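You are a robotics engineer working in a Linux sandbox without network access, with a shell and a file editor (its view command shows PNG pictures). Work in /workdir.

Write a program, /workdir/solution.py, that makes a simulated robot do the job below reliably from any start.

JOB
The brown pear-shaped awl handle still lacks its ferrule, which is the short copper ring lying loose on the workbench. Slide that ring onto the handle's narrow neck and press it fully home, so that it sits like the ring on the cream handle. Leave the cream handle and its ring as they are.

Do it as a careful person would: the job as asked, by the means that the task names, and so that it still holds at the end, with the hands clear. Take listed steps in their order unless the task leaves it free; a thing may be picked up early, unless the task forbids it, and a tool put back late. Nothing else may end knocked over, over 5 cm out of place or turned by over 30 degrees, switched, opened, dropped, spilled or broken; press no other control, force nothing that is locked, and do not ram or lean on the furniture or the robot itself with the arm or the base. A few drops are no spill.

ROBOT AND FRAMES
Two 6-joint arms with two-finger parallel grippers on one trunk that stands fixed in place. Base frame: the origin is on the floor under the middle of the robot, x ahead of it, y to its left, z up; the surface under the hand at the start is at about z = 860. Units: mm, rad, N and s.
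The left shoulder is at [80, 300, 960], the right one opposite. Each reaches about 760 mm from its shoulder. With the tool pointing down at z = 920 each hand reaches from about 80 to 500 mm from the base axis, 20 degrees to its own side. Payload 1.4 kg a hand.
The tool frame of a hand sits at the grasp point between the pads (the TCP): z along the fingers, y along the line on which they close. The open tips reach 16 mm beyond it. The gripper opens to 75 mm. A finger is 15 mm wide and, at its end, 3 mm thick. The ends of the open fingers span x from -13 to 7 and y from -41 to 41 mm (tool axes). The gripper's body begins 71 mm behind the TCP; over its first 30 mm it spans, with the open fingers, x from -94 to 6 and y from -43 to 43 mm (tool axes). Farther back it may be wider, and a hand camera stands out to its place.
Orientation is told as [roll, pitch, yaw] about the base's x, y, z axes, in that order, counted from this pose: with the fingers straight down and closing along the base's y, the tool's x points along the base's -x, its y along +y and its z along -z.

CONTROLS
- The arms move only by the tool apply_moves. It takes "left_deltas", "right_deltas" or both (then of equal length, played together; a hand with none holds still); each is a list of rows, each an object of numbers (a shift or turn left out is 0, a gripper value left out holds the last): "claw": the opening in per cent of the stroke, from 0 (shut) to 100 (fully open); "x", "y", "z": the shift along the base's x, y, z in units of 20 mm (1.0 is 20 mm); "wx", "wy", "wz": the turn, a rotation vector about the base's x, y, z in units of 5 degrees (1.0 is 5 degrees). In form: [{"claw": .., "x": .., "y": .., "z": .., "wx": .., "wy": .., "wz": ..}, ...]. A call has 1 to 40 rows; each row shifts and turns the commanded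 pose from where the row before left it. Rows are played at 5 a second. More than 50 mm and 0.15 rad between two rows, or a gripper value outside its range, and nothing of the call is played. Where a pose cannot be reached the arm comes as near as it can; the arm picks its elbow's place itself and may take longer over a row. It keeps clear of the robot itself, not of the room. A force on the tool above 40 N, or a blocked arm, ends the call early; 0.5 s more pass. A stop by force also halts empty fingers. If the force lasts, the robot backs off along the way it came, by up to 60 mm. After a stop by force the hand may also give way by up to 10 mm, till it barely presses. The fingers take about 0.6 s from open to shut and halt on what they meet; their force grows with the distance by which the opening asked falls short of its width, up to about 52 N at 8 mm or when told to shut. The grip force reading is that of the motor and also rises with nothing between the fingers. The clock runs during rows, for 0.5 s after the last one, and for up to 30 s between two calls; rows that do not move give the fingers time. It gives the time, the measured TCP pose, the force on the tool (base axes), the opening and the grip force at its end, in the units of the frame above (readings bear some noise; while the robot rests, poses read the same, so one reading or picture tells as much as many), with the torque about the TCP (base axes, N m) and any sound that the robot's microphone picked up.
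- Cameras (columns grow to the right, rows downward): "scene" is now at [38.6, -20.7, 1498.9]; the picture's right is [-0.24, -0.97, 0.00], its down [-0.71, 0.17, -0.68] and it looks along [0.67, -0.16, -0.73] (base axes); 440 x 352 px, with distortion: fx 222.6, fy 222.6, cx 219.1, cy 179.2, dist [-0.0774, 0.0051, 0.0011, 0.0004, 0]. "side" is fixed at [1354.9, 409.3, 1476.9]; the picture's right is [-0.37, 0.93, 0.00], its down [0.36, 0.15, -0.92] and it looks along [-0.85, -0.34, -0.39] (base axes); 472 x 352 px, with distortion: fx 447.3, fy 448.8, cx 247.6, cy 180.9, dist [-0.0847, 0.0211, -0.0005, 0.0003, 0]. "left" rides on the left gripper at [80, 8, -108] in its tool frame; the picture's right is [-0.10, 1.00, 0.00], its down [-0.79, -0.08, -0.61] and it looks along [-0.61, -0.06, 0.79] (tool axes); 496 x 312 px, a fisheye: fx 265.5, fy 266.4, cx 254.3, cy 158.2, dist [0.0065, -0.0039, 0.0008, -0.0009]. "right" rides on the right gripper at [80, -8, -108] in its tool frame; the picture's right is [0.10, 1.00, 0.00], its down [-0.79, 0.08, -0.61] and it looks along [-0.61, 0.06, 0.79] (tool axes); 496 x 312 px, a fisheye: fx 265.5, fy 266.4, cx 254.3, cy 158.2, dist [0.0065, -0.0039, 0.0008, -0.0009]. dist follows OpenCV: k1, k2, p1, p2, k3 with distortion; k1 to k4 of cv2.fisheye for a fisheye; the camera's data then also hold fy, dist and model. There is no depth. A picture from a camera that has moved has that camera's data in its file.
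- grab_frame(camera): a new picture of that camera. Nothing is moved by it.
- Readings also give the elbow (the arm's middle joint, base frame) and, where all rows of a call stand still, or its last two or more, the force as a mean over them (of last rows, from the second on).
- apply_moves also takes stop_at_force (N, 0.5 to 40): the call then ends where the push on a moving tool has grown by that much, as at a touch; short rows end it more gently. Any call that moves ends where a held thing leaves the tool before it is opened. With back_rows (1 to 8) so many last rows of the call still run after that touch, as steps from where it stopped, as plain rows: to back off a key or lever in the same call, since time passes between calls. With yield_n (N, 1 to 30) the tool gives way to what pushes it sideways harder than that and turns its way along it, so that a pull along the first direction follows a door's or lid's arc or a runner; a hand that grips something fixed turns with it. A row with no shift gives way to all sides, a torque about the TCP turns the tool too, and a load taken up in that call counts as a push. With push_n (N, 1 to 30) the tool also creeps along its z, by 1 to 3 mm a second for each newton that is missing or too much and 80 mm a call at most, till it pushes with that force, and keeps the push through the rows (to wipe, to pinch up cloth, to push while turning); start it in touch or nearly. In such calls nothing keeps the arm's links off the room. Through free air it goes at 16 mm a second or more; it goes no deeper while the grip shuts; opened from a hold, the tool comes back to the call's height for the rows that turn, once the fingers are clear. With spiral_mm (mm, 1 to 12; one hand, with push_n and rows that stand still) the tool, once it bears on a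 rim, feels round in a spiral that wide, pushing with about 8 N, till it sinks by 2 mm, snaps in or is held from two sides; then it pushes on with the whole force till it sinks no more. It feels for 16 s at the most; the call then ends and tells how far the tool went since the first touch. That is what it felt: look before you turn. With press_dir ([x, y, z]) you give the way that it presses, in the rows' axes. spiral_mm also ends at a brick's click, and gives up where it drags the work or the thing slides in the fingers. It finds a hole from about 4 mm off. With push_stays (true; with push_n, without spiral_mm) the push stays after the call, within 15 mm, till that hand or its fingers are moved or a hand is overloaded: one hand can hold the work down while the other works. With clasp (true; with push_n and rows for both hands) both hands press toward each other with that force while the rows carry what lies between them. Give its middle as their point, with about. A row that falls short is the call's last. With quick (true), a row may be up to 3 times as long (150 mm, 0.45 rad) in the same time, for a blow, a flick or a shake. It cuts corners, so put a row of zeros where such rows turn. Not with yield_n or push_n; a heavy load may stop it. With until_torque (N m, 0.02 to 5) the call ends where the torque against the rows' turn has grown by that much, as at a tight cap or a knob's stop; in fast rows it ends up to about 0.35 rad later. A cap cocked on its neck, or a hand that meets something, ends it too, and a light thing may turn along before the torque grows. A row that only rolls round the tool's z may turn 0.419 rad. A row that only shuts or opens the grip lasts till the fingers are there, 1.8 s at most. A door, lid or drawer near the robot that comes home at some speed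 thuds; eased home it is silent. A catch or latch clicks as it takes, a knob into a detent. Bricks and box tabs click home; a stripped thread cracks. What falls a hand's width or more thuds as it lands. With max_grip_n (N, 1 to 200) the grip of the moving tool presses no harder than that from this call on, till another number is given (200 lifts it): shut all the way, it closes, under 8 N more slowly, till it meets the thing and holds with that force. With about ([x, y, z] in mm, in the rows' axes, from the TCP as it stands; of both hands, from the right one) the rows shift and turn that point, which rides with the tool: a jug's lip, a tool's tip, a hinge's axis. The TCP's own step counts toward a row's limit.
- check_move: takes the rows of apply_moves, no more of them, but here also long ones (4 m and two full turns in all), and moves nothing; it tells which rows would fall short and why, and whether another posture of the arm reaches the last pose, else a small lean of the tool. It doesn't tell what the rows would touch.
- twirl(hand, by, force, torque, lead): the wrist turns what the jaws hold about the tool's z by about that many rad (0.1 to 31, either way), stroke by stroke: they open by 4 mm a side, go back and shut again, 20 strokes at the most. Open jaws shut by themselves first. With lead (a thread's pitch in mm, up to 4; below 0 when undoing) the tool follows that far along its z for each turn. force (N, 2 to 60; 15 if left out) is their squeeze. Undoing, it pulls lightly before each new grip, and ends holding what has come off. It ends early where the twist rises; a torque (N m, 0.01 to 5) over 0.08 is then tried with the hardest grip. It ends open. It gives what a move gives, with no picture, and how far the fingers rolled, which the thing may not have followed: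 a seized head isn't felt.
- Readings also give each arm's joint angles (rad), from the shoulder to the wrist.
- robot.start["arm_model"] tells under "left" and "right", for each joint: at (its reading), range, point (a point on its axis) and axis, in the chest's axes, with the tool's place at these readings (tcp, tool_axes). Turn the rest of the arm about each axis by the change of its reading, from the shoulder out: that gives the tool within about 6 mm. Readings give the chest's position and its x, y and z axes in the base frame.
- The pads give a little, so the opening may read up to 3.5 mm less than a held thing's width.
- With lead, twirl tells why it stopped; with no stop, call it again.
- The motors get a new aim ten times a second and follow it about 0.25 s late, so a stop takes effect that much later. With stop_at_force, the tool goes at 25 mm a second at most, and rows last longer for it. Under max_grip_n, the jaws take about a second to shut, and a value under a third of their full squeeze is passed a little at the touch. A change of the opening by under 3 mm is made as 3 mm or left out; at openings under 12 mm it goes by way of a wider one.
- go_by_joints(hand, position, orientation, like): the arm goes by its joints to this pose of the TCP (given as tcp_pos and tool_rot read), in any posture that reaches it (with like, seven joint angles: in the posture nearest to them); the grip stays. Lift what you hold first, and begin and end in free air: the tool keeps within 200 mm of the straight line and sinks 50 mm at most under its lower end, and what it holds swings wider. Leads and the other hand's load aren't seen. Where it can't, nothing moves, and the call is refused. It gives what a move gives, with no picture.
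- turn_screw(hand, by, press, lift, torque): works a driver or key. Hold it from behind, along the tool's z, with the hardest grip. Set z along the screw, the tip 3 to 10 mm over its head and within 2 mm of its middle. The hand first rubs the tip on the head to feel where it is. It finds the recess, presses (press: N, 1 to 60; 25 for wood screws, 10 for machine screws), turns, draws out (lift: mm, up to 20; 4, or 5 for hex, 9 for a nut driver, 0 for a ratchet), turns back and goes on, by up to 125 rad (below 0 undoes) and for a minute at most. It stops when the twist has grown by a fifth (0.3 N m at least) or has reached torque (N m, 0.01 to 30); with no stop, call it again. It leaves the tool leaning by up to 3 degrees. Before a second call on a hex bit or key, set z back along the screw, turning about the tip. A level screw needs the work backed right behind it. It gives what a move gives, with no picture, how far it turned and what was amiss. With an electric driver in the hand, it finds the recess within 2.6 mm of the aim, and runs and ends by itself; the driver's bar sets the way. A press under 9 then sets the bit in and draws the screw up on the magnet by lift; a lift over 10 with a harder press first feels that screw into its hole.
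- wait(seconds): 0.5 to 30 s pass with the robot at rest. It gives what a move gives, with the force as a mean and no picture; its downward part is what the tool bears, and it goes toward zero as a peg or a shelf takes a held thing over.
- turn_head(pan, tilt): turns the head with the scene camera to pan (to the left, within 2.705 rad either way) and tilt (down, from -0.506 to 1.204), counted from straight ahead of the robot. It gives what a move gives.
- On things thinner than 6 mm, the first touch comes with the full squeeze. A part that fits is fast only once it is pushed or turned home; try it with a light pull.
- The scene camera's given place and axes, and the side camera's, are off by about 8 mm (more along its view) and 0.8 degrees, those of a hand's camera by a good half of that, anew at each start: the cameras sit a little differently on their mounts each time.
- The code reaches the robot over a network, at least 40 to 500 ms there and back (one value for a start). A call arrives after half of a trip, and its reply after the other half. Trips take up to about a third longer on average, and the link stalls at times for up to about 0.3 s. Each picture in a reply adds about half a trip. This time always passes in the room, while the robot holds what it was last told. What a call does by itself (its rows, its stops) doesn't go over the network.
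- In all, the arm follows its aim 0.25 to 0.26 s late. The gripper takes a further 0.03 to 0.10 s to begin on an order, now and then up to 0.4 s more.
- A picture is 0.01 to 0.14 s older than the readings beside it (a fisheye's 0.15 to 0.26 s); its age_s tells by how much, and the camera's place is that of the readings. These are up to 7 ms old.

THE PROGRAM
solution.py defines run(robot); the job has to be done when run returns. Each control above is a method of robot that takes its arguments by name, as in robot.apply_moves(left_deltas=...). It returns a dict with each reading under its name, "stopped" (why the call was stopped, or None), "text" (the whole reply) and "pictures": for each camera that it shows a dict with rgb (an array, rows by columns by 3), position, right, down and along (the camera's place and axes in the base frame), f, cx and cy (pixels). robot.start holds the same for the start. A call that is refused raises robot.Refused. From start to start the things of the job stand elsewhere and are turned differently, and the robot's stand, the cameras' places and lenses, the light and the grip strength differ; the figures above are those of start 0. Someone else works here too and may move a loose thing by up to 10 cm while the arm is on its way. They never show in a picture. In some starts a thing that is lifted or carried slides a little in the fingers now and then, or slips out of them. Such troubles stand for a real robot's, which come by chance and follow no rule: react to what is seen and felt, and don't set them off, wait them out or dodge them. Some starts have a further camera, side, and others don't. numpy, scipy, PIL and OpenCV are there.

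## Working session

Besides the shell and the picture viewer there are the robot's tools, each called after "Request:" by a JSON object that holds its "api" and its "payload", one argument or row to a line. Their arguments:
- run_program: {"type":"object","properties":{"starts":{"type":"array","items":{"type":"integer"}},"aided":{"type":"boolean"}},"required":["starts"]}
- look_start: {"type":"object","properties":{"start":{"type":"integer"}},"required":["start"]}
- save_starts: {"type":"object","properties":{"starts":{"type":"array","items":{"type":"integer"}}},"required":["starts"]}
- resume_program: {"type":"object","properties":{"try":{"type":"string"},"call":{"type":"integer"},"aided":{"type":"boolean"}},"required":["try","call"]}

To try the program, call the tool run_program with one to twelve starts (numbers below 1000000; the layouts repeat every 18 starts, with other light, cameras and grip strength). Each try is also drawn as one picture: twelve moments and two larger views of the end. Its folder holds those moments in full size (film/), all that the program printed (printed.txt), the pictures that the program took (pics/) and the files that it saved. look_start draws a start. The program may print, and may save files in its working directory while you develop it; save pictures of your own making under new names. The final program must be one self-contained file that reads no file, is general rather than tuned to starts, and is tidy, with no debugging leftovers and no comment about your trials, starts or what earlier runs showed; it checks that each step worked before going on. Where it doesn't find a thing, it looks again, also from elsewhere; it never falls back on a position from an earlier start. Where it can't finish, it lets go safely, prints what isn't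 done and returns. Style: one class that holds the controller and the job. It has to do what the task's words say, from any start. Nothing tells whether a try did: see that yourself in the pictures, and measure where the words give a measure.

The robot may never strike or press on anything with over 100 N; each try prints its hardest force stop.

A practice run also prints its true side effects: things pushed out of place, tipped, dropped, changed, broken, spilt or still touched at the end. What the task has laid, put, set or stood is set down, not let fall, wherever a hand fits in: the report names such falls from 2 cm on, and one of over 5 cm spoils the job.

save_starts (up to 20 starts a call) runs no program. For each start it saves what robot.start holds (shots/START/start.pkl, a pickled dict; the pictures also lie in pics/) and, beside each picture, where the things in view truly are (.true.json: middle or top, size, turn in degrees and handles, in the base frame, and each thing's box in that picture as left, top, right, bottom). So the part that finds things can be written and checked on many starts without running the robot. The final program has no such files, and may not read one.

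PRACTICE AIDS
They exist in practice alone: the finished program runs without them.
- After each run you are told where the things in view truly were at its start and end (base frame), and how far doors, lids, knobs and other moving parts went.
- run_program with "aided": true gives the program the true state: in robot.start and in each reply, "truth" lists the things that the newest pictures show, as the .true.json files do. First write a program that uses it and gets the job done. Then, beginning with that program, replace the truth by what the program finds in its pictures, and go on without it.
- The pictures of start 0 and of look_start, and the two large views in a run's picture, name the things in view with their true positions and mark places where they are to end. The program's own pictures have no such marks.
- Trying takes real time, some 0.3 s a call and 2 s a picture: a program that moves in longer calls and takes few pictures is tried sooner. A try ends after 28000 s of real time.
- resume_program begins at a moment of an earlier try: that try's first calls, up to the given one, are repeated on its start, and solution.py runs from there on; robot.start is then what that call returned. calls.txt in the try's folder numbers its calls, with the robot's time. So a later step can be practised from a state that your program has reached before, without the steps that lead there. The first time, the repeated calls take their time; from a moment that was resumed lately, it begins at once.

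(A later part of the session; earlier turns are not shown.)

View /workdir/pics/a.png

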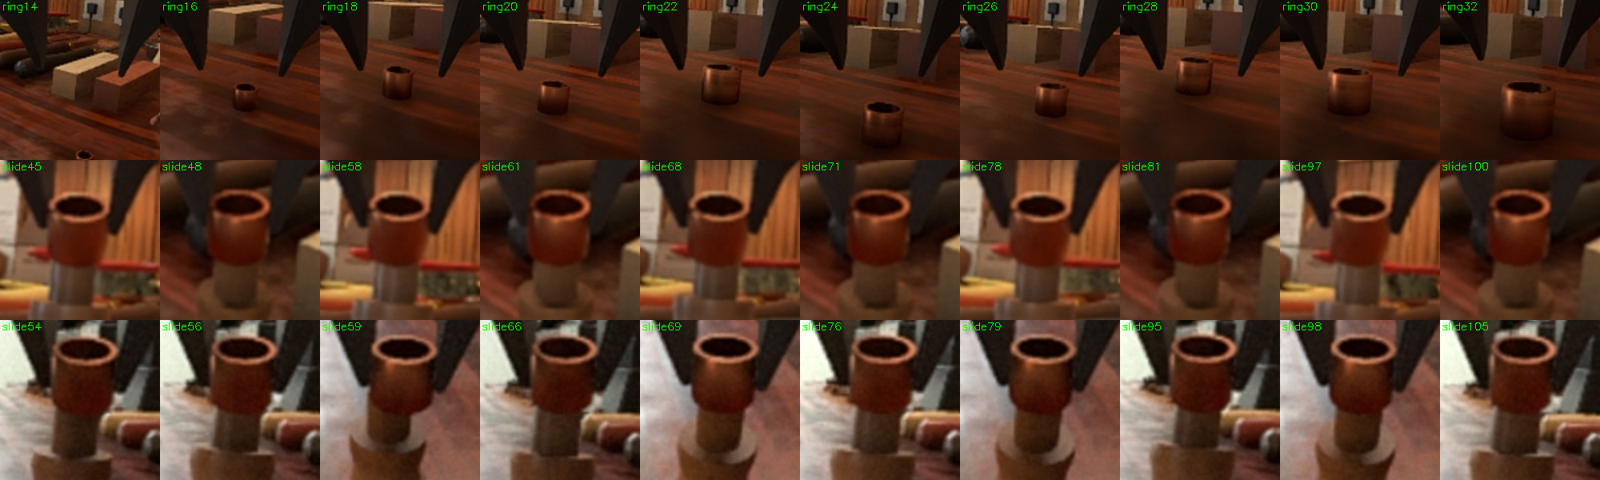

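```bash
cd /workdir; cat part_vision.py
```

```text
"""Slide the loose copper ring onto the neck of the walnut awl handle and press it home.

Lengths are in mm, forces in N. A part's pose is the middle of its foot and its axis. The arms
read their poses some degrees wrong, so each part is measured by the camera of the hand that goes
for it, again and again on the way.
"""
import cv2
import numpy as np
from scipy.interpolate import CubicSpline
from scipy.ndimage import gaussian_filter1d
from scipy.spatial.transform import Rotation as Rot

UP = np.array([0.0, 0.0, 1.0])
BENCH_Z = 860.0

# The parts: the handle's radius over its height, its neck with the pilot hole, and the ring.
PROFILE = CubicSpline(
    [0, 2, 5, 9, 14, 19, 25, 31, 37, 43, 49, 55, 60, 63.5, 66],
    [11.5, 14.4, 16.6, 18.1, 19.15, 19.3, 18.8, 17.35, 15.2, 12.5, 10.55, 9.8, 10.5, 10.7, 10.35],
    bc_type="natural")
WAIST_Z, SHOULDER_Z, TOP_Z = 56.0, 66.0, 80.0
NECK_R, PILOT_R = 6.25, 1.5
RING_R, BORE_R, RING_H = 7.95, 6.3, 14.0


# ---------------------------------------------------------------- geometry and cameras

def unit(v):
    return v / (np.linalg.norm(v, axis=-1, keepdims=True) + 1e-12)


def turn(vector):
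    return Rot.from_rotvec(vector).as_matrix()


def turn_between(start, end):
    return Rot.from_matrix(end @ start.T).as_rotvec()


def project(pic, points):
    """Pixels of points in a hand camera's fisheye picture."""
    d = points - pic["position"]
    x, y, k = d @ pic["right"], d @ pic["down"], pic["dist"]
    r = np.hypot(x, y) + 1e-9
    t = np.arctan2(r, d @ pic["along"])
    s = t * t
    gain = t * (1 + s * (k[0] + s * (k[1] + s * (k[2] + s * k[3])))) / r
    return np.stack([pic["cx"] + pic["f"] * x * gain, pic["cy"] + pic["fy"] * y * gain], -1)


def rays(pic, pixels):
    lens = np.array([[pic["f"], 0, pic["cx"]], [0, pic["fy"], pic["cy"]], [0, 0, 1]])
    flat = cv2.fisheye.undistortPoints(pixels.reshape(-1, 1, 2).astype(float), lens, pic["dist"])
    flat = flat.reshape(pixels.shape)
    return unit(flat[..., :1] * pic["right"] + flat[..., 1:] * pic["down"] + pic["along"])


def sample(image, pixels):
    """The image's values at any array of pixels."""
    count = pixels.size // 2
    grid = np.resize(pixels.astype(np.float32), (count // 1000 + 1, 1000, 2))
    values = cv2.remap(image, grid, None, cv2.INTER_LINEAR, borderMode=cv2.BORDER_REPLICATE)
    return values.reshape(-1, *image.shape[2:])[:count].reshape(pixels.shape[:-1] + image.shape[2:])


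def hidden(pic, points):
    """Whether points are masked or outside the picture."""
    return sample(pic["mask"], project(pic, points)) > 0.5


def cover(pic, points):
    """Mask what the hull of the points hides."""
    hull = cv2.convexHull(np.round(project(pic, points)).astype(np.int32))
    cv2.fillConvexPoly(pic["mask"], hull, 1.0)
    cv2.polylines(pic["mask"], [hull], True, 1.0, 4)


def hue(rgb):
    """Yellowness of a warm colour: high on walnut, low on the red bench."""
    return np.clip((rgb[..., 1] - rgb[..., 2]) / (np.abs(rgb[..., 0] - rgb[..., 2]) + 10), 0, 0.7)


def cone(pic, point, degrees, step, scales):
    """Places around the line of sight to a point."""
    sight = point - pic["position"]
    side = unit(np.cross(sight, UP))
    above = unit(np.cross(side, sight))
    half = np.linalg.norm(sight) * np.radians(degrees)
    a, b = (g.reshape(-1, 1) for g in np.meshgrid(*[np.arange(-half, half, step)] * 2))
    return np.vstack([pic["position"] + (sight + a * side + b * above) * s for s in scales])


def level(pic, height, step):
    """Places at a height that the picture shows within an arm's length and a half."""
    rows, columns = pic["mask"].shape
    pixels = np.stack(np.meshgrid(np.arange(6, columns - 6, step), np.arange(6, rows - 6, step)), -1)
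    sight = rays(pic, pixels.reshape(-1, 2))
    distance = (height - pic["position"][2]) / np.minimum(sight[:, 2], -1e-3)
    return (pic["position"] + sight * distance[:, None])[(distance > 0) & (distance < 750)]


def peaks(places, scores, count, gap):
    """The best places with their scores, no two within the gap."""
    found, scores = [], scores.copy()
    while len(found) < count and len(scores) and np.isfinite(scores.max()):
        best = scores.argmax()
        found.append((places[best], scores[best]))
        scores[np.linalg.norm(places - places[best], axis=1) < gap] = -np.inf
    return found


def axes_seen(pic, point, axis):
    """The point's distance from the camera along and across an axis, and two ways across it."""
    sight = point - pic["position"]
    across = sight - (sight @ axis) * axis
    return sight @ axis, np.linalg.norm(across), unit(across), np.cross(axis, unit(across))


# ---------------------------------------------------------------- fitting outlines to edges

def slopes(pic, points, normals, moves):
    """Pixel shifts of outline points along their normals for each of some unit moves."""
    pixels = project(pic, points)
    return np.stack([np.sum((project(pic, points + 0.1 * m) - pixels) * normals, 1) * 10 for m in moves], 1)


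def strips(pic, pixels, normals, width):
    """Colours across an outline, in half pixels."""
    across = pixels[:, None] + np.arange(-width - 4, width + 4.01, 0.5)[:, None] * normals[:, None]
    along = (normals[:, ::-1] * [1, -1])[:, None]
    return sum(sample(pic["image"], across + k * along) for k in (-1, 0, 1)) / 3


def derivative(values, blur):
    return gaussian_filter1d(values, 2 * blur, 1, order=1) * 5 * blur


def on_strips(strength, offsets):
    """Each strip's strength at an offset in pixels from its middle."""
    last = strength.shape[1] - 1
    at = np.clip(last / 2 + 2 * offsets, 0, last - 1e-3)
    index, strip = at.astype(int), np.arange(len(strength))
    return strength[strip, index] * (1 + index - at) + strength[strip, index + 1] * (at - index)


def best_move(strength, slope, width, weight, drift):
    """The move that lays an outline on the strongest edges, held back by a weighted prior."""
    random = np.random.default_rng(0)
    shape = np.linalg.cholesky(np.linalg.inv(slope.T @ slope / len(slope) + np.diag((weight * width / 2) ** 2)))
    best = np.zeros(len(weight))
    for k in range(7):
        moves = best + 0.45 * width / 2 ** k * random.normal(size=(1500 if k < 2 else 400, len(best))) @ shape.T
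        moves[0] = best
        value = on_strips(strength, moves @ slope.T).sum(1) - 0.15 * np.sum(((drift + moves) * weight) ** 2, 1)
        best = moves[value.argmax()]
    return best


def mount_shift(pic, position, rotation, opening):
    """How far the camera sits from its told place, in tool axes, from the edges of the fingers."""
    points, tangents = [], []
    for side in (1, -1):
        for z in np.arange(-32, 12.1, 2):
            points.append([np.interp(z, [-32, 12], [-38.2, -7.6]), side * opening / 2, z])
            tangents.append([0.57, 0, 0.82])
        for z in np.arange(-43, 12.1, 1.5):
            thickness = np.interp(z, [-41, -26, -11, 4, 16], [19.2, 12.8, 6.7, 4.1, 1.2])
            points.append([6.8, side * (opening / 2 + thickness), z])
            tangents.append([0, -side * 0.3, 0.95])
        for y in (-0.5, 0, 0.5):
            points.append([5.5, side * (opening / 2 + y), 16])
            tangents.append([0, 1, 0])
    points, tangents = np.array(points) @ rotation.T + position, np.array(tangents) @ rotation.T
    shift = np.zeros(3)
    for width, blur in ((16, 2.0), (5, 1.0), (2, 0.8)):
        pixels = project(pic, points - shift)
        normals = unit(project(pic, points - shift + 0.1 * tangents) - pixels)[:, ::-1] * [1, -1]
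        change = derivative(strips(pic, pixels, normals, width), blur)
        edge = np.sqrt(change.mean(-1) ** 2 + 3 * (change[..., 0] - change[..., 1]) ** 2)
        slope = slopes(pic, points - shift, normals, np.eye(3))
        shift -= best_move(edge / (edge + 30), slope, width, np.zeros(3), np.zeros(3))
    return rotation.T @ shift


# ---------------------------------------------------------------- the handle

def handle_score(pic, feet, axis):
    """How well a handle standing at each of the feet explains the picture's hues."""
    hues = hue(cv2.GaussianBlur(pic["image"], (0, 0), 1))

    def at(points):
        return sample(hues, project(pic, points))

    sight = unit(feet + 40 * axis - pic["position"])
    side = unit(np.cross(sight, axis))
    below = np.cross(sight, side)
    heights = np.linspace(8, 63, 9)[:, None]
    middles, radii = feet[:, None] + heights * axis, PROFILE(heights)
    inside = at(middles)
    steps = [np.minimum(at(middles + s * (radii - 3.5)), inside) - at(middles + s * (radii + 4.5))
             for s in (side[:, None], -side[:, None])]
    for angle in (-0.7, 0, 0.7):
        way, belly = np.cos(angle) * below + np.sin(angle) * side, feet + 17 * axis
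        steps.append((at(belly + 14 * way) - at(belly + 24 * way))[:, None])
    steps = np.clip(np.hstack(steps), -0.05, 0.12)
    return steps.mean(1) - 0.35 * steps.std(1) - 0.4 * inside.std(1)


def handle_outline(pic, foot, axis, neck):
    """Evenly spread points of the handle's silhouette, and their outward normals in the picture."""
    along, across, away, side = axes_seen(pic, foot, axis)
    body = np.r_[np.arange(0, 12, 0.15), np.arange(12, SHOULDER_Z, 0.5)]
    stub = np.arange(SHOULDER_Z + 0.5, TOP_Z, 0.5)
    z, radius, flare = np.r_[body, stub], np.r_[PROFILE(body), 0 * stub + neck], np.r_[PROFILE(body, 1), 0 * stub]
    cosine = (flare * (along + z) - radius) / across
    z, radius, flare, cosine = (v[np.abs(cosine) < 1, None] for v in (z, radius, flare, cosine))
    points, normals = [], []
    for sign in (1, -1):
        out = cosine * away + sign * np.sqrt(1 - cosine ** 2) * side
        points.append(foot + z * axis + radius * out)
        normals.append(unit(out - flare * axis))
    angle = (np.arange(48)[:, None] + 0.5) * np.pi / 24
    out = np.cos(angle) * away + np.sin(angle) * side
    for z, radius in ((0, PROFILE(0)), (SHOULDER_Z, PROFILE(SHOULDER_Z)), (TOP_Z, neck)):
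        points.append(foot + z * axis + radius * out)
        normal = unit(np.cross(np.cross(axis, out), points[-1] - pic["position"]))
        normals.append(normal * np.sign(np.sum(normal * out, 1, keepdims=True)))
    points, normals = np.vstack(points), np.vstack(normals)

    beside = points + 0.3 * normals
    lines = beside[:, None] + np.arange(-24, 25)[:, None] * unit(beside - pic["position"])[:, None] - foot
    z = lines @ axis
    solid = np.where(z > SHOULDER_Z, neck, PROFILE(np.clip(z, 0, SHOULDER_Z))) * (z > 0) * (z < TOP_Z)
    free = (np.sum(lines ** 2, -1) - z ** 2 >= solid ** 2).all(1) & ~hidden(pic, points)
    pixels, keep = project(pic, points), []
    for k in range(len(points)):
        if free[k]:
            keep.append(k)
            free &= np.sum((pixels - pixels[k]) ** 2, 1) > 2.5 ** 2
    points, normals, pixels = points[keep], normals[keep], pixels[keep]
    tangents = project(pic, points + 0.1 * np.cross(normals, unit(points - pic["position"]))) - pixels
    flat = unit(tangents)[:, ::-1] * [1, -1]
    return points, flat * np.sign(np.sum(flat * (project(pic, points + 0.1 * normals) - pixels), 1, keepdims=True))


def edge_offsets(edge):
    """Where each strip's nearest strong edge lies, in pixels from its middle, and a weight for it."""
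    offsets = (np.arange(edge.shape[1]) - edge.shape[1] // 2) / 2
    peak = np.zeros(edge.shape, bool)
    peak[:, 1:-1] = (edge[:, 1:-1] >= edge[:, :-2]) & (edge[:, 1:-1] >= edge[:, 2:])
    index = np.clip((peak * edge * np.exp(-offsets ** 2 / 4.5)).argmax(1), 1, edge.shape[1] - 2)
    before, top, after = (edge[np.arange(len(edge)), index + k] for k in (-1, 0, 1))
    fraction = np.clip((after - before) / np.maximum(2 * top - before - after, 1e-6), -2, 2) / 4
    return offsets[index] + fraction, top / (top + 0.2)


def fit_handle(pic, foot, up, neck, doubt):
    """Lay the handle's outline on the picture's edges, first by search and then by least squares.
    Its lean along the view shows poorly, so that is held to up within doubt (degrees).
    Gives foot, axis and quality."""
    expected, axis = foot + 40 * up, up
    weight = np.array([0.1, 0.1, 0.1, 0.25, 1 / doubt])
    for width, blur in ((8, 1.5), (4, 1.0), (2, 0.8), (2, 0.8), (2, 0.8), (2, 0.8)):
        points, normals = handle_outline(pic, foot, axis, neck)
        if len(points) < 20:
            return foot, axis, 0.0
        colours = strips(pic, project(pic, points), normals, width)
        change = derivative(colours, blur) / (gaussian_filter1d(colours, 4 * blur + 4, 1) + 10)
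        edge = np.sqrt(change.mean(-1) ** 2 + 6 * np.sum(np.diff(change) ** 2, -1))
        strength = edge / (edge + 0.3)
        middle = foot + 40 * axis
        hinges = np.array(axes_seen(pic, middle, axis)[2:])
        slope = slopes(pic, points, normals, [*np.eye(3), *(np.radians(np.cross(h, points - middle)) for h in hinges)])
        drift = np.r_[middle - expected, hinges @ np.degrees(np.cross(up, axis))]
        if width > 2:
            fall = np.maximum(-derivative(hue(colours), blur), 0)
            move = best_move(strength + 0.7 * fall / (fall + 0.1), slope, width, weight, drift)
        else:
            offsets, trust = edge_offsets(edge)
            move = np.zeros(5)
            for _ in range(5):
                pull = slope.T * 4 * trust ** 2 / (1 + ((offsets - slope @ move) / 0.35) ** 2)
                move = np.linalg.solve(pull @ slope + np.diag(weight ** 2), pull @ offsets - weight ** 2 * drift)
        axis = turn(np.radians(move[3:] @ hinges)) @ axis
        foot = middle + move[:3] - 40 * axis
    on, inside, outside = (on_strips(strength, slope @ move + d).mean() for d in (0, -2.5, 2.5))
    return foot, axis, on - (inside + outside) / 2


# ---------------------------------------------------------------- the ring

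def ring_score(pic, tops):
    """How much brighter the rim is than the bore, for a standing ring with its top at each place."""
    light = np.log(cv2.GaussianBlur(pic["image"], (0, 0), 0.6) @ np.float32([0.6, 0.3, 0.1]) + 10)
    angle = np.arange(12) * np.pi / 6
    around = np.stack([np.cos(angle), np.sin(angle), 0 * angle], 1)
    bore = sample(light, project(pic, tops[:, None] + np.vstack([3.6 * around[::2], np.zeros(3)])))
    rim = sample(light, project(pic, tops[:, None] + 7.6 * around))
    return np.sort(rim)[:, :8].mean(1) - np.sort(bore)[:, 2:].mean(1)


def ring_layers(sight, eye, axis, recess):
    """Shares of background, bore, rim and shaded wall in each ray from an eye (told from the
    ring's foot), and each ray's distance from the ring's axis. With a recess, the neck's end
    with its pilot hole lies that deep in the bore."""
    def within(distance, radius):
        return np.clip(0.5 - (distance - radius) / (1.5 * np.hypot(*np.gradient(distance)) + 1e-6), 0, 1)

    height = eye @ axis
    away = unit(height * axis - eye)
    x, y, z = sight @ away, sight @ np.cross(axis, away), sight @ axis
    flat = np.hypot(x, y)
    side, ahead, fall = -(eye @ away) * y / flat, -(eye @ away) * x / flat, np.minimum(z / flat, -1e-3)

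    def beyond(z):
        return np.clip((z - height) / fall - ahead, -60, 60)

    at_top = np.hypot(side, beyond(RING_H))
    nearest = np.hypot(side, np.clip(0, beyond(RING_H), beyond(0)))
    top, bore = within(at_top, RING_R), within(at_top, BORE_R)
    rim, wall = top - bore, np.maximum(within(nearest, RING_R) - top, 0)
    across = np.clip(side / RING_R, -1, 1)
    rise = np.clip((height + fall * (ahead - RING_R * np.sqrt(1 - across ** 2))) / RING_H, 0, 1) ** 2
    layers = [1 - top - wall, bore, rim, rim * across, rim * beyond(RING_H) / RING_R]
    for knot in np.linspace(-1, 1, 5):
        band = wall * np.maximum(0, 1 - 2 * np.abs(across - knot))
        layers += [band * rise, band * (1 - rise)]
    if recess is not None:
        at_end = np.hypot(side, beyond(RING_H - recess))
        layers += [np.minimum(within(at_end, BORE_R), bore), within(at_end, PILOT_R)]
    return np.stack(layers, -1).astype(np.float32), nearest


def fit_ring(pic, foot, axis, recess=None, doubt=50.0, rounds=9):
    """Match a drawn and blurred ring to the picture, its distance held within doubt (mm).
    Gives foot, axis, quality and recess."""
    middle = foot + RING_H / 2 * axis
    distance = np.linalg.norm(middle - pic["position"])
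    scale, centre = pic["f"] / distance, project(pic, middle)
    half = int(10.6 * scale + 4)
    size, corner = 2 * half + 1, np.round(centre) - half
    pixels = corner + np.stack(np.meshgrid(*[np.arange(size)] * 2), -1).reshape(-1, 2)
    colours = sample(pic["image"], pixels)
    sight = rays(pic, corner + np.stack(np.meshgrid(*[np.arange(2 * size) / 2 - 0.25] * 2), -1)).astype(np.float32)
    a, b = ((pixels - centre) / half).T
    smooth = np.stack([1 + 0 * a, a, b, a * a, a * b, b * b], 1)
    hinges = np.array(axes_seen(pic, middle, axis)[2:])
    view = unit(middle - pic["position"])
    ways = np.array([hinges[1], np.cross(view, hinges[1]), view])

    def pose(x):
        tilted = turn(np.radians(x[3:5] @ hinges)) @ axis
        return middle + x[:3] @ ways - RING_H / 2 * tilted, tilted

    def drawn(x):
        place, tilted = pose(x)
        layers, nearest = ring_layers(sight, pic["position"] - place, tilted, None if recess is None else x[6])
        layers = cv2.GaussianBlur(layers, (0, 0), 2 * max(x[5], 0.2))
        layers = layers.reshape(size, 2, size, 2, -1).mean((1, 3)).reshape(size * size, -1)
        return np.hstack([layers[:, :1] * smooth, layers[:, 1:]]), nearest[::2, ::2].ravel()

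    def misfit(basis):
        basis, wanted = basis * weight[:, None], colours * weight[:, None]
        return basis @ np.linalg.solve(basis.T @ basis + 0.01 * np.eye(basis.shape[1]), basis.T @ wanted) - wanted

    def residuals(x, noise):
        return np.r_[misfit(drawn(x)[0]).ravel() / noise, x[2] / doubt, x[3:5] / 4, (x[5] - 0.9) / 0.5]

    x = np.array([0, 0, 0, 0, 0, 0.9] + ([] if recess is None else [recess]))
    probes = np.array([0.05, 0.05, 0.01 * distance, 0.5, 0.5, 0.025, 0.05])[:len(x)]
    limits = np.array([1, 1, 0.06 * distance, 4, 4, 0.3, 0.6])[:len(x)]
    weight = window = np.clip((RING_R + 1 - drawn(x)[1]) * scale + 3, 0, 1) * (1 - sample(pic["mask"], pixels))
    if np.sum(window > 0.5) < 40:
        return foot, axis, 0.0, recess
    for k in range(rounds):
        if k in (2, 4):
            error = np.linalg.norm(misfit(drawn(x)[0]), axis=1) / np.maximum(weight, 1e-3)
            weight = window / np.hypot(1, error / (2.5 * np.median(error[window > 0.5]) + 1e-3))
        noise = np.sqrt(3 * np.sum(misfit(drawn(x)[0]) ** 2) / np.sum(weight ** 2)) + 1e-3
        now = residuals(x, noise)
        slope = np.stack([(residuals(x + d, noise) - now) / d.sum() for d in np.diag(probes)], 1)
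        step = -np.linalg.solve(slope.T @ slope + 1e-6 * np.eye(len(x)), slope.T @ now)
        x = x + step / max(1, np.max(np.abs(step) / limits))
    quality = 1 - np.sum(misfit(drawn(x)[0]) ** 2) / (np.sum(misfit(smooth) ** 2) + 1e-3)
    return *pose(x), quality, None if recess is None else x[6]
```

```bash
cd /workdir; cat part_job.py
```

```text
# ---------------------------------------------------------------- the robot

HANDS = ("right", "left")
JOINTS = [0, 1, 3, 4, 5, 6]
STIFFNESS = np.array([80e3, 80e3, 80e3, 10e3, 10e3, 10e3])  # of the joints, N mm / rad
SLACK = np.array([4.5, 13, 9, 7, 5.5, 5]) / 1000            # lead that overcomes their friction, rad
FLEX = 0.07                                                 # give of the links beside that of the joints
FINGERS_DOWN = np.diag([-1.0, 1.0, -1.0])
TIP = np.array([5.0, 0.0, 15.5])                            # lowest corner of a tilted finger, tool axes
FINGER = [(16, -5, 1.5), (4, -13.5, 4.1), (-11, -24, 6.7),  # sections of a finger: z, least x, thickness
          (-26, -34, 12.8), (-41, -45, 19.2), (-62, -60, 29)]
STROKE = 75.0

LEAN = 26
PRESS_STEPS = (2, 5, 9, 13, 17, 20, 23, 25, 27)


class FerruleJob:
    """Drives the two soft arms by their cameras and fits the ferrule."""

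    def __init__(self, robot):
        self.robot = robot
        self.reading = robot.start
        chest, chest_axes = np.array(robot.start["chest position"]), np.array(robot.start["chest axes"])
        self.arm = {}
        for hand in HANDS:
            model = robot.start["arm_model"][hand]
            self.arm[hand] = {
                "at": np.array(model["at"])[JOINTS],
                "range": np.array(model["range"])[JOINTS],
                "axes": unit(np.array(model["axis"])[JOINTS] @ chest_axes),
                "points": np.array(model["point"])[JOINTS] @ chest_axes + chest,
                "tcp": np.array(model["tcp"]) @ chest_axes + chest,
                "tool": Rot.from_matrix((np.array(model["tool_axes"]) @ chest_axes).T).as_matrix()}
        self.aim = {hand: self.angles(hand) for hand in HANDS}  # the command, as joint angles
        self.doubt = {hand: 1.0 for hand in HANDS}              # its variance, beside that of one move
        self.mount = {hand: np.zeros(3) for hand in HANDS}
        self.plumb = {hand: UP for hand in HANDS}               # the vertical as read, in bearings
        self.neck = NECK_R
        self.held = None

    # ------------------------------------------------------------ kinematics

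    def forward(self, hand, angles):
        """Tool position, rotation and Jacobian at the joint angles."""
        arm = self.arm[hand]
        rotation, shift, axes, points = np.eye(3), np.zeros(3), [], []
        for axis, point, angle in zip(arm["axes"], arm["points"], angles - arm["at"]):
            axes.append(rotation @ axis)
            points.append(rotation @ point + shift)
            joint = turn(axis * angle)
            shift, rotation = shift + rotation @ (point - joint @ point), rotation @ joint
        position = rotation @ arm["tcp"] + shift
        return position, rotation @ arm["tool"], np.hstack([np.cross(axes, position - points), axes]).T

    def inverse(self, hand, position, rotation, angles):
        """The joint angles nearest to a tool pose, and by how much they miss it."""
        weight = np.array([1, 1, 1, 200, 200, 200])
        for _ in range(40):
            at, turned, jacobian = self.forward(hand, angles)
            miss = np.r_[position - at, turn_between(turned, rotation)] * weight
            if np.linalg.norm(miss) < 1e-3:
                break
            jacobian = jacobian * weight[:, None]
            step = np.linalg.solve(jacobian.T @ jacobian + 50 * np.eye(6), jacobian.T @ miss)
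            angles = np.clip(angles + step / max(1, np.abs(step).max() / 0.3), *self.arm[hand]["range"].T)
        return angles, np.linalg.norm(miss)

    def pose(self, hand):
        rotation = Rot.from_euler("xyz", self.reading[hand + "_tool_rot"]).as_matrix()
        return np.array(self.reading[hand + "_tcp_pos"]), rotation @ FINGERS_DOWN

    def angles(self, hand):
        return self.inverse(hand, *self.pose(hand), np.array(self.reading[hand + "_joint angles"])[JOINTS])[0]

    def opening(self, hand):
        return self.reading[hand + "_grip_width"]

    def radius(self, hand, place):
        return np.linalg.norm((place - self.arm[hand]["points"][0])[:2])

    def bearings(self, hand, place, up=UP):
        """The ways out from the shoulder, to the left and up at a place."""
        left = unit(np.cross(up, (place - self.arm[hand]["points"][0]) * [1, 1, 0]))
        return np.array([np.cross(left, up), left, up])

    def posture(self, hand, place, tilt, up=UP):
        """The tool's rotation with the fingers tilted outward from straight down by so many degrees."""
        return self.bearings(hand, place, up).T @ turn([0, -np.radians(tilt), 0]) @ FINGERS_DOWN

    def least_tilt(self, hand, place, tilts, up=UP, spare=20):
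        """The first of the tilts with which the hand reaches a place with some to spare, or None."""
        beyond = place + spare * self.bearings(hand, place)[0]
        for tilt in tilts:
            if self.inverse(hand, beyond, self.posture(hand, place, tilt, up), self.arm[hand]["at"])[1] < 0.5:
                return tilt
        return None

    # ------------------------------------------------------------ motion

    def play(self, hand, aims, opening=None):
        """Lead the commanded pose through joint aims. Tells whether that ran to its end."""
        poses = [self.forward(hand, q)[:2] for q in (self.aim[hand], *aims)]
        rows = []
        for (start, before), (end, after) in zip(poses, poses[1:]):
            step = np.r_[(end - start) / 20, np.degrees(turn_between(before, after)) / 5]
            parts = int(max(np.linalg.norm(step[:3]) / 2.4, np.linalg.norm(step[3:]) / 1.6)) + 1
            rows += [dict(zip(("x", "y", "z", "wx", "wy", "wz"), (step / parts).tolist()))] * parts
        rows.append({"x": 0})
        if opening is not None:
            rows[0] = dict(rows[0], claw=100 * opening / STROKE)
        for first in range(0, len(rows), 40):
            self.reading = self.robot.apply_moves(**{hand + "_deltas": rows[first:first + 40]})
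            if self.reading["stopped"]:
                self.aim[hand], self.doubt[hand] = self.angles(hand), 10.0
                return False
        self.aim[hand] = aims[-1]
        return True

    def grip(self, hand, opening):
        self.reading = self.robot.apply_moves(**{hand + "_deltas": [{"claw": 100 * opening / STROKE}, {"x": 0}]})

    def load(self, hand, angles, up=UP):
        """The lead of the joints that makes the tool press down with one newton."""
        return -up @ self.forward(hand, angles)[2][:3] / STIFFNESS

    def move(self, hand, position, rotation=None, opening=None, push=0.0, touching=False, pace=30):
        """Go straight to a pose, each joint led by its slack, pressing down with push on the way."""
        start, before = self.pose(hand)
        swing = np.zeros(3) if rotation is None else turn_between(before, rotation)
        count = int(max(np.linalg.norm(position - start), 300 * np.linalg.norm(swing)) / pace) + 2
        shares = np.linspace(0, 1, count + 1)
        shares -= 0.1 * np.sin(2 * np.pi * shares)
        path = [self.angles(hand)]
        for share in shares[1:]:
            path.append(self.inverse(hand, start + share * (position - start), turn(share * swing) @ before, path[-1])[0])
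        ways = np.diff(path, axis=0) / np.diff(shares)[:, None]
        ways = np.vstack([ways, ways[-1]])
        aims = [q + SLACK * np.tanh(way / 0.002) + push * self.load(hand, q) for q, way in zip(path, ways)]
        if not self.play(hand, aims, opening):
            return False
        self.doubt[hand] += 0.01 + np.linalg.norm(position - start) / 600
        if not touching:
            now = self.angles(hand)
            moved = (np.abs(ways[-1]) > 0.004) & (np.abs(now - path[0]) > 0.002)
            self.doubt[hand] /= 1 + self.doubt[hand]
            self.aim[hand] = self.aim[hand] - self.doubt[hand] * moved * (path[-1] - now)
        return True

    def shift(self, hand, step, **options):
        return self.move(hand, self.pose(hand)[0] + step, **options)

    def back_off(self, hand, distance):
        """Draw the fingers back along themselves."""
        self.shift(hand, -distance * self.pose(hand)[1][:, 2])

    def go_to_lookout(self, hand, swing=0.0, height=1080):
        """Hold the open hand high over the near edge of the bench, looking across its middle."""
        azimuth = (0.4 + swing) * (1 if hand == "right" else -1)
        place = self.arm[hand]["points"][0] + 400 * np.array([np.cos(azimuth), np.sin(azimuth), 0])
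        place[2] = height
        rise = BENCH_Z + TOP_Z + 50 - self.pose(hand)[0][2]
        if rise > 0:
            self.shift(hand, rise * UP - 0.4 * rise * self.bearings(hand, self.pose(hand)[0])[0])
        self.move(hand, place, self.posture(hand, place, 24), opening=STROKE, pace=40)

    # ------------------------------------------------------------ seeing

    def look(self, hand):
        """A picture from the hand's camera, with its border and the gripper masked."""
        pic = dict(self.robot.grab_frame(camera=hand)["pictures"][hand])
        position, rotation = self.pose(hand)
        pic["position"] = np.array(pic["position"]) + rotation @ self.mount[hand]
        pic["image"] = pic["rgb"].astype(np.float32)
        pic["mask"] = np.ones(pic["image"].shape[:2], np.float32)
        pic["mask"][4:int(project(pic, position + rotation @ [-47, 0, -44])[1]), 4:-4] = 0
        for side in (1, -1):
            for sections in zip(FINGER, FINGER[1:]):
                corners = [[x, side * (self.opening(hand) / 2 + y), z] for z, back, thickness in sections
                           for x, y in ((back, 0), (6.8, 0), (6.8, thickness))]
                cover(pic, position + corners @ rotation.T)
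        return pic

    def calibrate(self, hand):
        self.mount[hand] += mount_shift(self.look(hand), *self.pose(hand), self.opening(hand))

    def see_ring(self, pic, foot, up, degrees):
        """The pose of a ring that stands within some degrees of where it is expected, or None."""
        top = foot + RING_H * up
        distance = np.linalg.norm(top - pic["position"])
        tops = cone(pic, top, degrees, 1.0, (0.88, 1, 1.14))
        tops = tops[~hidden(pic, tops)]
        for place, score in peaks(tops, ring_score(pic, tops), 1, 10):
            place = pic["position"] + distance * unit(place - pic["position"])
            foot, axis = fit_ring(pic, place - RING_H * up, up, rounds=5)[:2]
            foot, axis, quality, _ = fit_ring(pic, foot + RING_H / 2 * (axis - up), up)
            self.note("ring", foot, axis, quality, score)
            if quality > 0.8 and score > 0.2 and abs(np.linalg.norm(foot - pic["position"]) / distance - 1) < 0.25:
                return foot, axis
        return None

    def see_handle(self, pic, foot, up, degrees, doubt=4.0):
        """The pose of the handle if it stands within some degrees of where it is expected, or None."""
        guesses = [foot]
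        if degrees > 2:
            feet = cone(pic, foot + 40 * up, degrees, 2.0, (0.87, 1, 1.15)) - 40 * up
            guesses += [place for place, _ in peaks(feet, handle_score(pic, feet, up), 3, 12)]
        foot, axis, quality = max((fit_handle(pic, guess, up, self.neck, doubt) for guess in guesses), key=lambda f: f[2])
        self.note("handle", foot, axis, quality)
        return (foot, axis) if quality > 0.14 else None

    def note(self, *things):
        pass

    # ------------------------------------------------------------ picking up and setting down

    def approach(self, hand, see, foot, grasp, opening, tolerance):
        """Close in on a part along the fingers, measuring it at each step. Gives its pose, or None
        if it is lost from sight. grasp(foot, up) is the hand's pose at the part."""
        up, back, degrees = UP, 130.0, 10.0
        for k in range(14):
            goal, rotation = grasp(foot, up)
            if not self.move(hand, goal - back * rotation[:, 2], rotation, opening):
                return None
            seen = see(self.look(hand), foot, up, degrees)
            if seen is None:
                return None
            foot, up = seen[0], unit(min(k, 2) * up + seen[1])
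            position, rotation = self.pose(hand)
            miss = grasp(foot, up)[0] - position
            self.note("miss", self.bearings(hand, foot, up) @ miss)
            if np.linalg.norm(self.bearings(hand, foot, up) @ miss / tolerance) < 1 + 0.04 * k:
                return foot, up
            astray, ahead = np.hypot(*(miss @ rotation)[:2]), miss @ rotation[:, 2]
            back = max(ahead, 45) if astray > 8 + 0.2 * ahead else 0.0 if ahead < 22 else 0.36 * ahead
            degrees = 5.0 if ahead > 60 else 3.0
        return None

    def take_ring(self, hand, foot):
        """Grip the ring by its upper part, so that its lower end stays free. Gives where it stood."""
        def grasp(foot, up):
            tilt = self.least_tilt(hand, foot + 20 * up, range(30, 46), up, 10) or 46
            rotation = self.posture(hand, foot, tilt, up)
            return foot + [-2.5, 0, 5] @ self.bearings(hand, foot, up) - rotation @ TIP, rotation

        found = self.approach(hand, self.see_ring, foot, grasp, 38.0, [2.5, 2.5, 1.6])
        if found is None:
            return None
        foot, up = found
        position, rotation = self.pose(hand)
        self.held = (foot - position) @ rotation * [1, 0, 1], unit(up @ rotation * [1, 0, 1])
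        self.plumb[hand] = self.bearings(hand, foot) @ up
        self.grip(hand, 0)
        self.shift(hand, 20 * up, pace=10)
        return foot if self.holds_ring(hand) else None

    def holds_ring(self, hand):
        return abs(self.opening(hand) - 2 * RING_R + 0.7) < 2.0

    def ring_in_hand(self, hand):
        position, rotation = self.pose(hand)
        return position + rotation @ self.held[0], rotation @ self.held[1]

    def carry_handle(self, hand, foot, goal):
        """Take the handle by its waist and stand it at the goal. Gives where it stood and stands."""
        farthest = max(foot, goal, key=lambda place: self.radius(hand, place)) * [1, 1, 0] + (BENCH_Z + TOP_Z) * UP
        tilt = self.least_tilt(hand, farthest, range(48, 68, 2), spare=30) or 68

        def grasp(foot, up):
            out = self.bearings(hand, foot)[0]
            return foot + WAIST_Z * up, self.posture(hand, foot, tilt, unit(up - (up @ out) * out))

        found = self.approach(hand, self.see_handle, foot, grasp, STROKE, [4, 2, 2.5])
        if found is None:
            return None
        foot, up = found
        self.grip(hand, 0)
        self.note("gripped", self.opening(hand))
        start, rotation = self.pose(hand)
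        rotation = self.bearings(hand, goal).T @ self.bearings(hand, foot) @ rotation
        position = np.r_[goal[:2], start[2]]
        self.shift(hand, 20 * UP, pace=8)
        self.move(hand, position + 20 * UP, rotation, pace=15)
        for _ in range(8):
            height = self.pose(hand)[0][2]
            self.move(hand, np.r_[position[:2], height - 9], rotation, touching=True, pace=5)
            self.note("lowered", self.pose(hand)[0][2] - height)
            if height - self.pose(hand)[0][2] < 3.5:
                break
        stands = self.pose(hand)[0] - WAIST_Z * UP
        self.shift(hand, 1.0 * UP, touching=True)
        self.grip(hand, STROKE)
        self.back_off(hand, 100)
        return start - WAIST_Z * UP, stands

    # ------------------------------------------------------------ fitting the ring

    def watch_both(self, hand, foot, up, degrees=0.0, doubt=0.5):
        """Measure the held ring and the handle behind it. Gives the handle's pose, or None."""
        pic = self.look(hand)
        position, rotation = self.pose(hand)
        ring, axis, quality, _ = fit_ring(pic, *self.ring_in_hand(hand), doubt=0.05)
        self.note("held", (ring - position) @ rotation, axis @ rotation, quality)
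        if quality > 0.7:
            change = (ring - position) @ rotation - self.held[0]
            share = 0.4 if np.linalg.norm(change) < 2.5 or quality < 0.85 else 1.0
            self.held = (self.held[0] + change * [share, 0.2, share],
                         unit(self.held[1] + share * (axis @ rotation * [1, 0, 1] - self.held[1])))
        ring, axis = self.ring_in_hand(hand)
        angle = np.arange(12)[:, None] * np.pi / 6
        across, along = axes_seen(pic, ring, axis)[2:]
        circle = ring + (RING_R + 0.3) * (np.cos(angle) * across + np.sin(angle) * along)
        cover(pic, np.vstack([circle, circle + RING_H * axis]))
        return self.see_handle(pic, foot, up, degrees, doubt)

    def slide_on(self, hand, foot):
        """Hook the leaning ring's low edge on the neck, then right it so that it drops on.
        Gives the handle's pose once the ring is on the neck, or None."""
        up = self.plumb[hand] @ self.bearings(hand, foot)
        top = foot + TOP_Z * up

        def bring(offset, lean, **options):
            tilt = np.degrees(np.arctan2(-self.held[1][0], -self.held[1][2])) + lean
            rotation = self.posture(hand, top, tilt, up)
            self.move(hand, top + offset @ self.bearings(hand, top, up) - rotation @ self.held[0], rotation, **options)

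        def measure(degrees=0.0, doubt=0.5):
            """The ring's offset from the neck's end, and where that end is."""
            seen = self.watch_both(hand, top - TOP_Z * up, up, degrees, doubt) if self.holds_ring(hand) else None
            if seen is None:
                raise LookupError
            end = seen[0] + TOP_Z * seen[1]
            return self.bearings(hand, end, up) @ (self.ring_in_hand(hand)[0] - end), end

        try:
            bring([-70, 0, 45], 0)
            top = measure(12.0)[1]
            bring([-30, 0, 12], LEAN)
            top = measure(4.0)[1]
            for attempt in range(12):
                for k in range(5):
                    bring([-8, 0, 2.6], LEAN, pace=10)
                    offset, top = measure()
                    self.note("at", offset)
                    if np.all(np.abs(offset - [-8, 0, 2.6]) < [3, 1.3, 1.6]):
                        break
                    if k < 4:
                        bring([-14, -offset[1], 4], LEAN, pace=10)
                bring([4, 0, 0.3], LEAN, touching=True, pace=4)
                offset = measure(doubt=2.0)[0]
                self.note("swept", offset)
                if offset[2] < 2.6:
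                    angles = self.angles(hand)
                    load = self.load(hand, angles, up)
                    self.play(hand, [angles + SLACK * np.tanh(load / 0.001) + k * load for k in (0.5, 1.0, 1.5)])
                    bring([0, 0, -3], 0, push=1.5, touching=True, pace=15)
                    offset, end = measure(3.0, 2.0)
                    self.note("righted", offset)
                    if offset[2] < -5 and not self.repeat(hand, attempt, offset):
                        return end - TOP_Z * up, up
                self.shift(hand, (8 - offset[2]) * up, touching=True, pace=8)
                bring([-16, 0, 6], LEAN, pace=15)
                top = measure(3.0)[1]
        except LookupError:
            pass
        return None

    def repeat(self, hand, attempt, offset):
        return False

    def recess(self, hand, foot, up):
        """How far the neck's end lies below the rim of the ring on the handle."""
        pic = self.look(hand)
        ring = self.see_ring(pic, foot + (SHOULDER_Z + 1) * up, up, 3.0)
        if ring is None:
            return None
        ring, axis, quality, depth = fit_ring(pic, ring[0], up, 0.8)
        self.note("recess", ring, quality, depth)
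        return depth

    def press_home(self, hand, foot, up, tilt):
        """Stand the fingertips on the ring's rim and press straight down."""
        self.neck = RING_R
        rotation = self.posture(hand, foot, tilt, up)
        top = foot + (TOP_Z + 1.5) * up
        self.move(hand, top + 30 * up - rotation @ TIP, rotation)
        self.grip(hand, 11.3)
        for height in (16, 9, 4, 4, 4, 4):
            self.move(hand, top + height * up - rotation @ TIP, rotation)
            seen = self.see_handle(self.look(hand), foot, up, 3.0, 0.5)
            if seen is None:
                return None
            top = seen[0] + (TOP_Z + 1.5) * seen[1]
            foot = top - (TOP_Z + 1.5) * up
            position, turned = self.pose(hand)
            miss = self.bearings(hand, foot, up) @ (position + turned @ TIP - top)
            self.note("over", miss)
            if miss[2] < 7 and abs(miss[0]) < 2.5 and abs(miss[1]) < 0.8:
                break
        self.shift(hand, [-miss[0], 0, -miss[2] - 1.5] @ self.bearings(hand, foot, up), touching=True, pace=4)
        start, rotation = self.pose(hand)
        angles = self.angles(hand)
        jacobian, load = self.forward(hand, angles)[2], self.load(hand, angles, up)
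        aim, force = angles + SLACK * np.tanh(load / 0.001), 0
        for step in PRESS_STEPS + PRESS_STEPS[-3::-2] + (0,):
            drift = (start + FLEX * force * jacobian[:3] @ load - self.pose(hand)[0]) * [1, 1, 0]
            drift *= max(0, 1 - 2.0 / (np.linalg.norm(drift) + 1e-6))
            change = (1 + FLEX) * (step - force) * load + 0.7 * np.linalg.solve(jacobian, np.r_[drift, 0, 0, 0])
            if not self.play(hand, [aim + change * k / 3 for k in (1, 2, 3)]):
                break
            aim, force = aim + change, step
            self.note("press", force, self.bearings(hand, foot, up) @ (self.pose(hand)[0] - start), self.bearings(hand, foot, up) @ self.reading[hand + "_wrist_force"], (self.aim[hand] - self.angles(hand)) * 100)
        self.move(hand, start + 15 * up, rotation, pace=8)
        return foot, up
```

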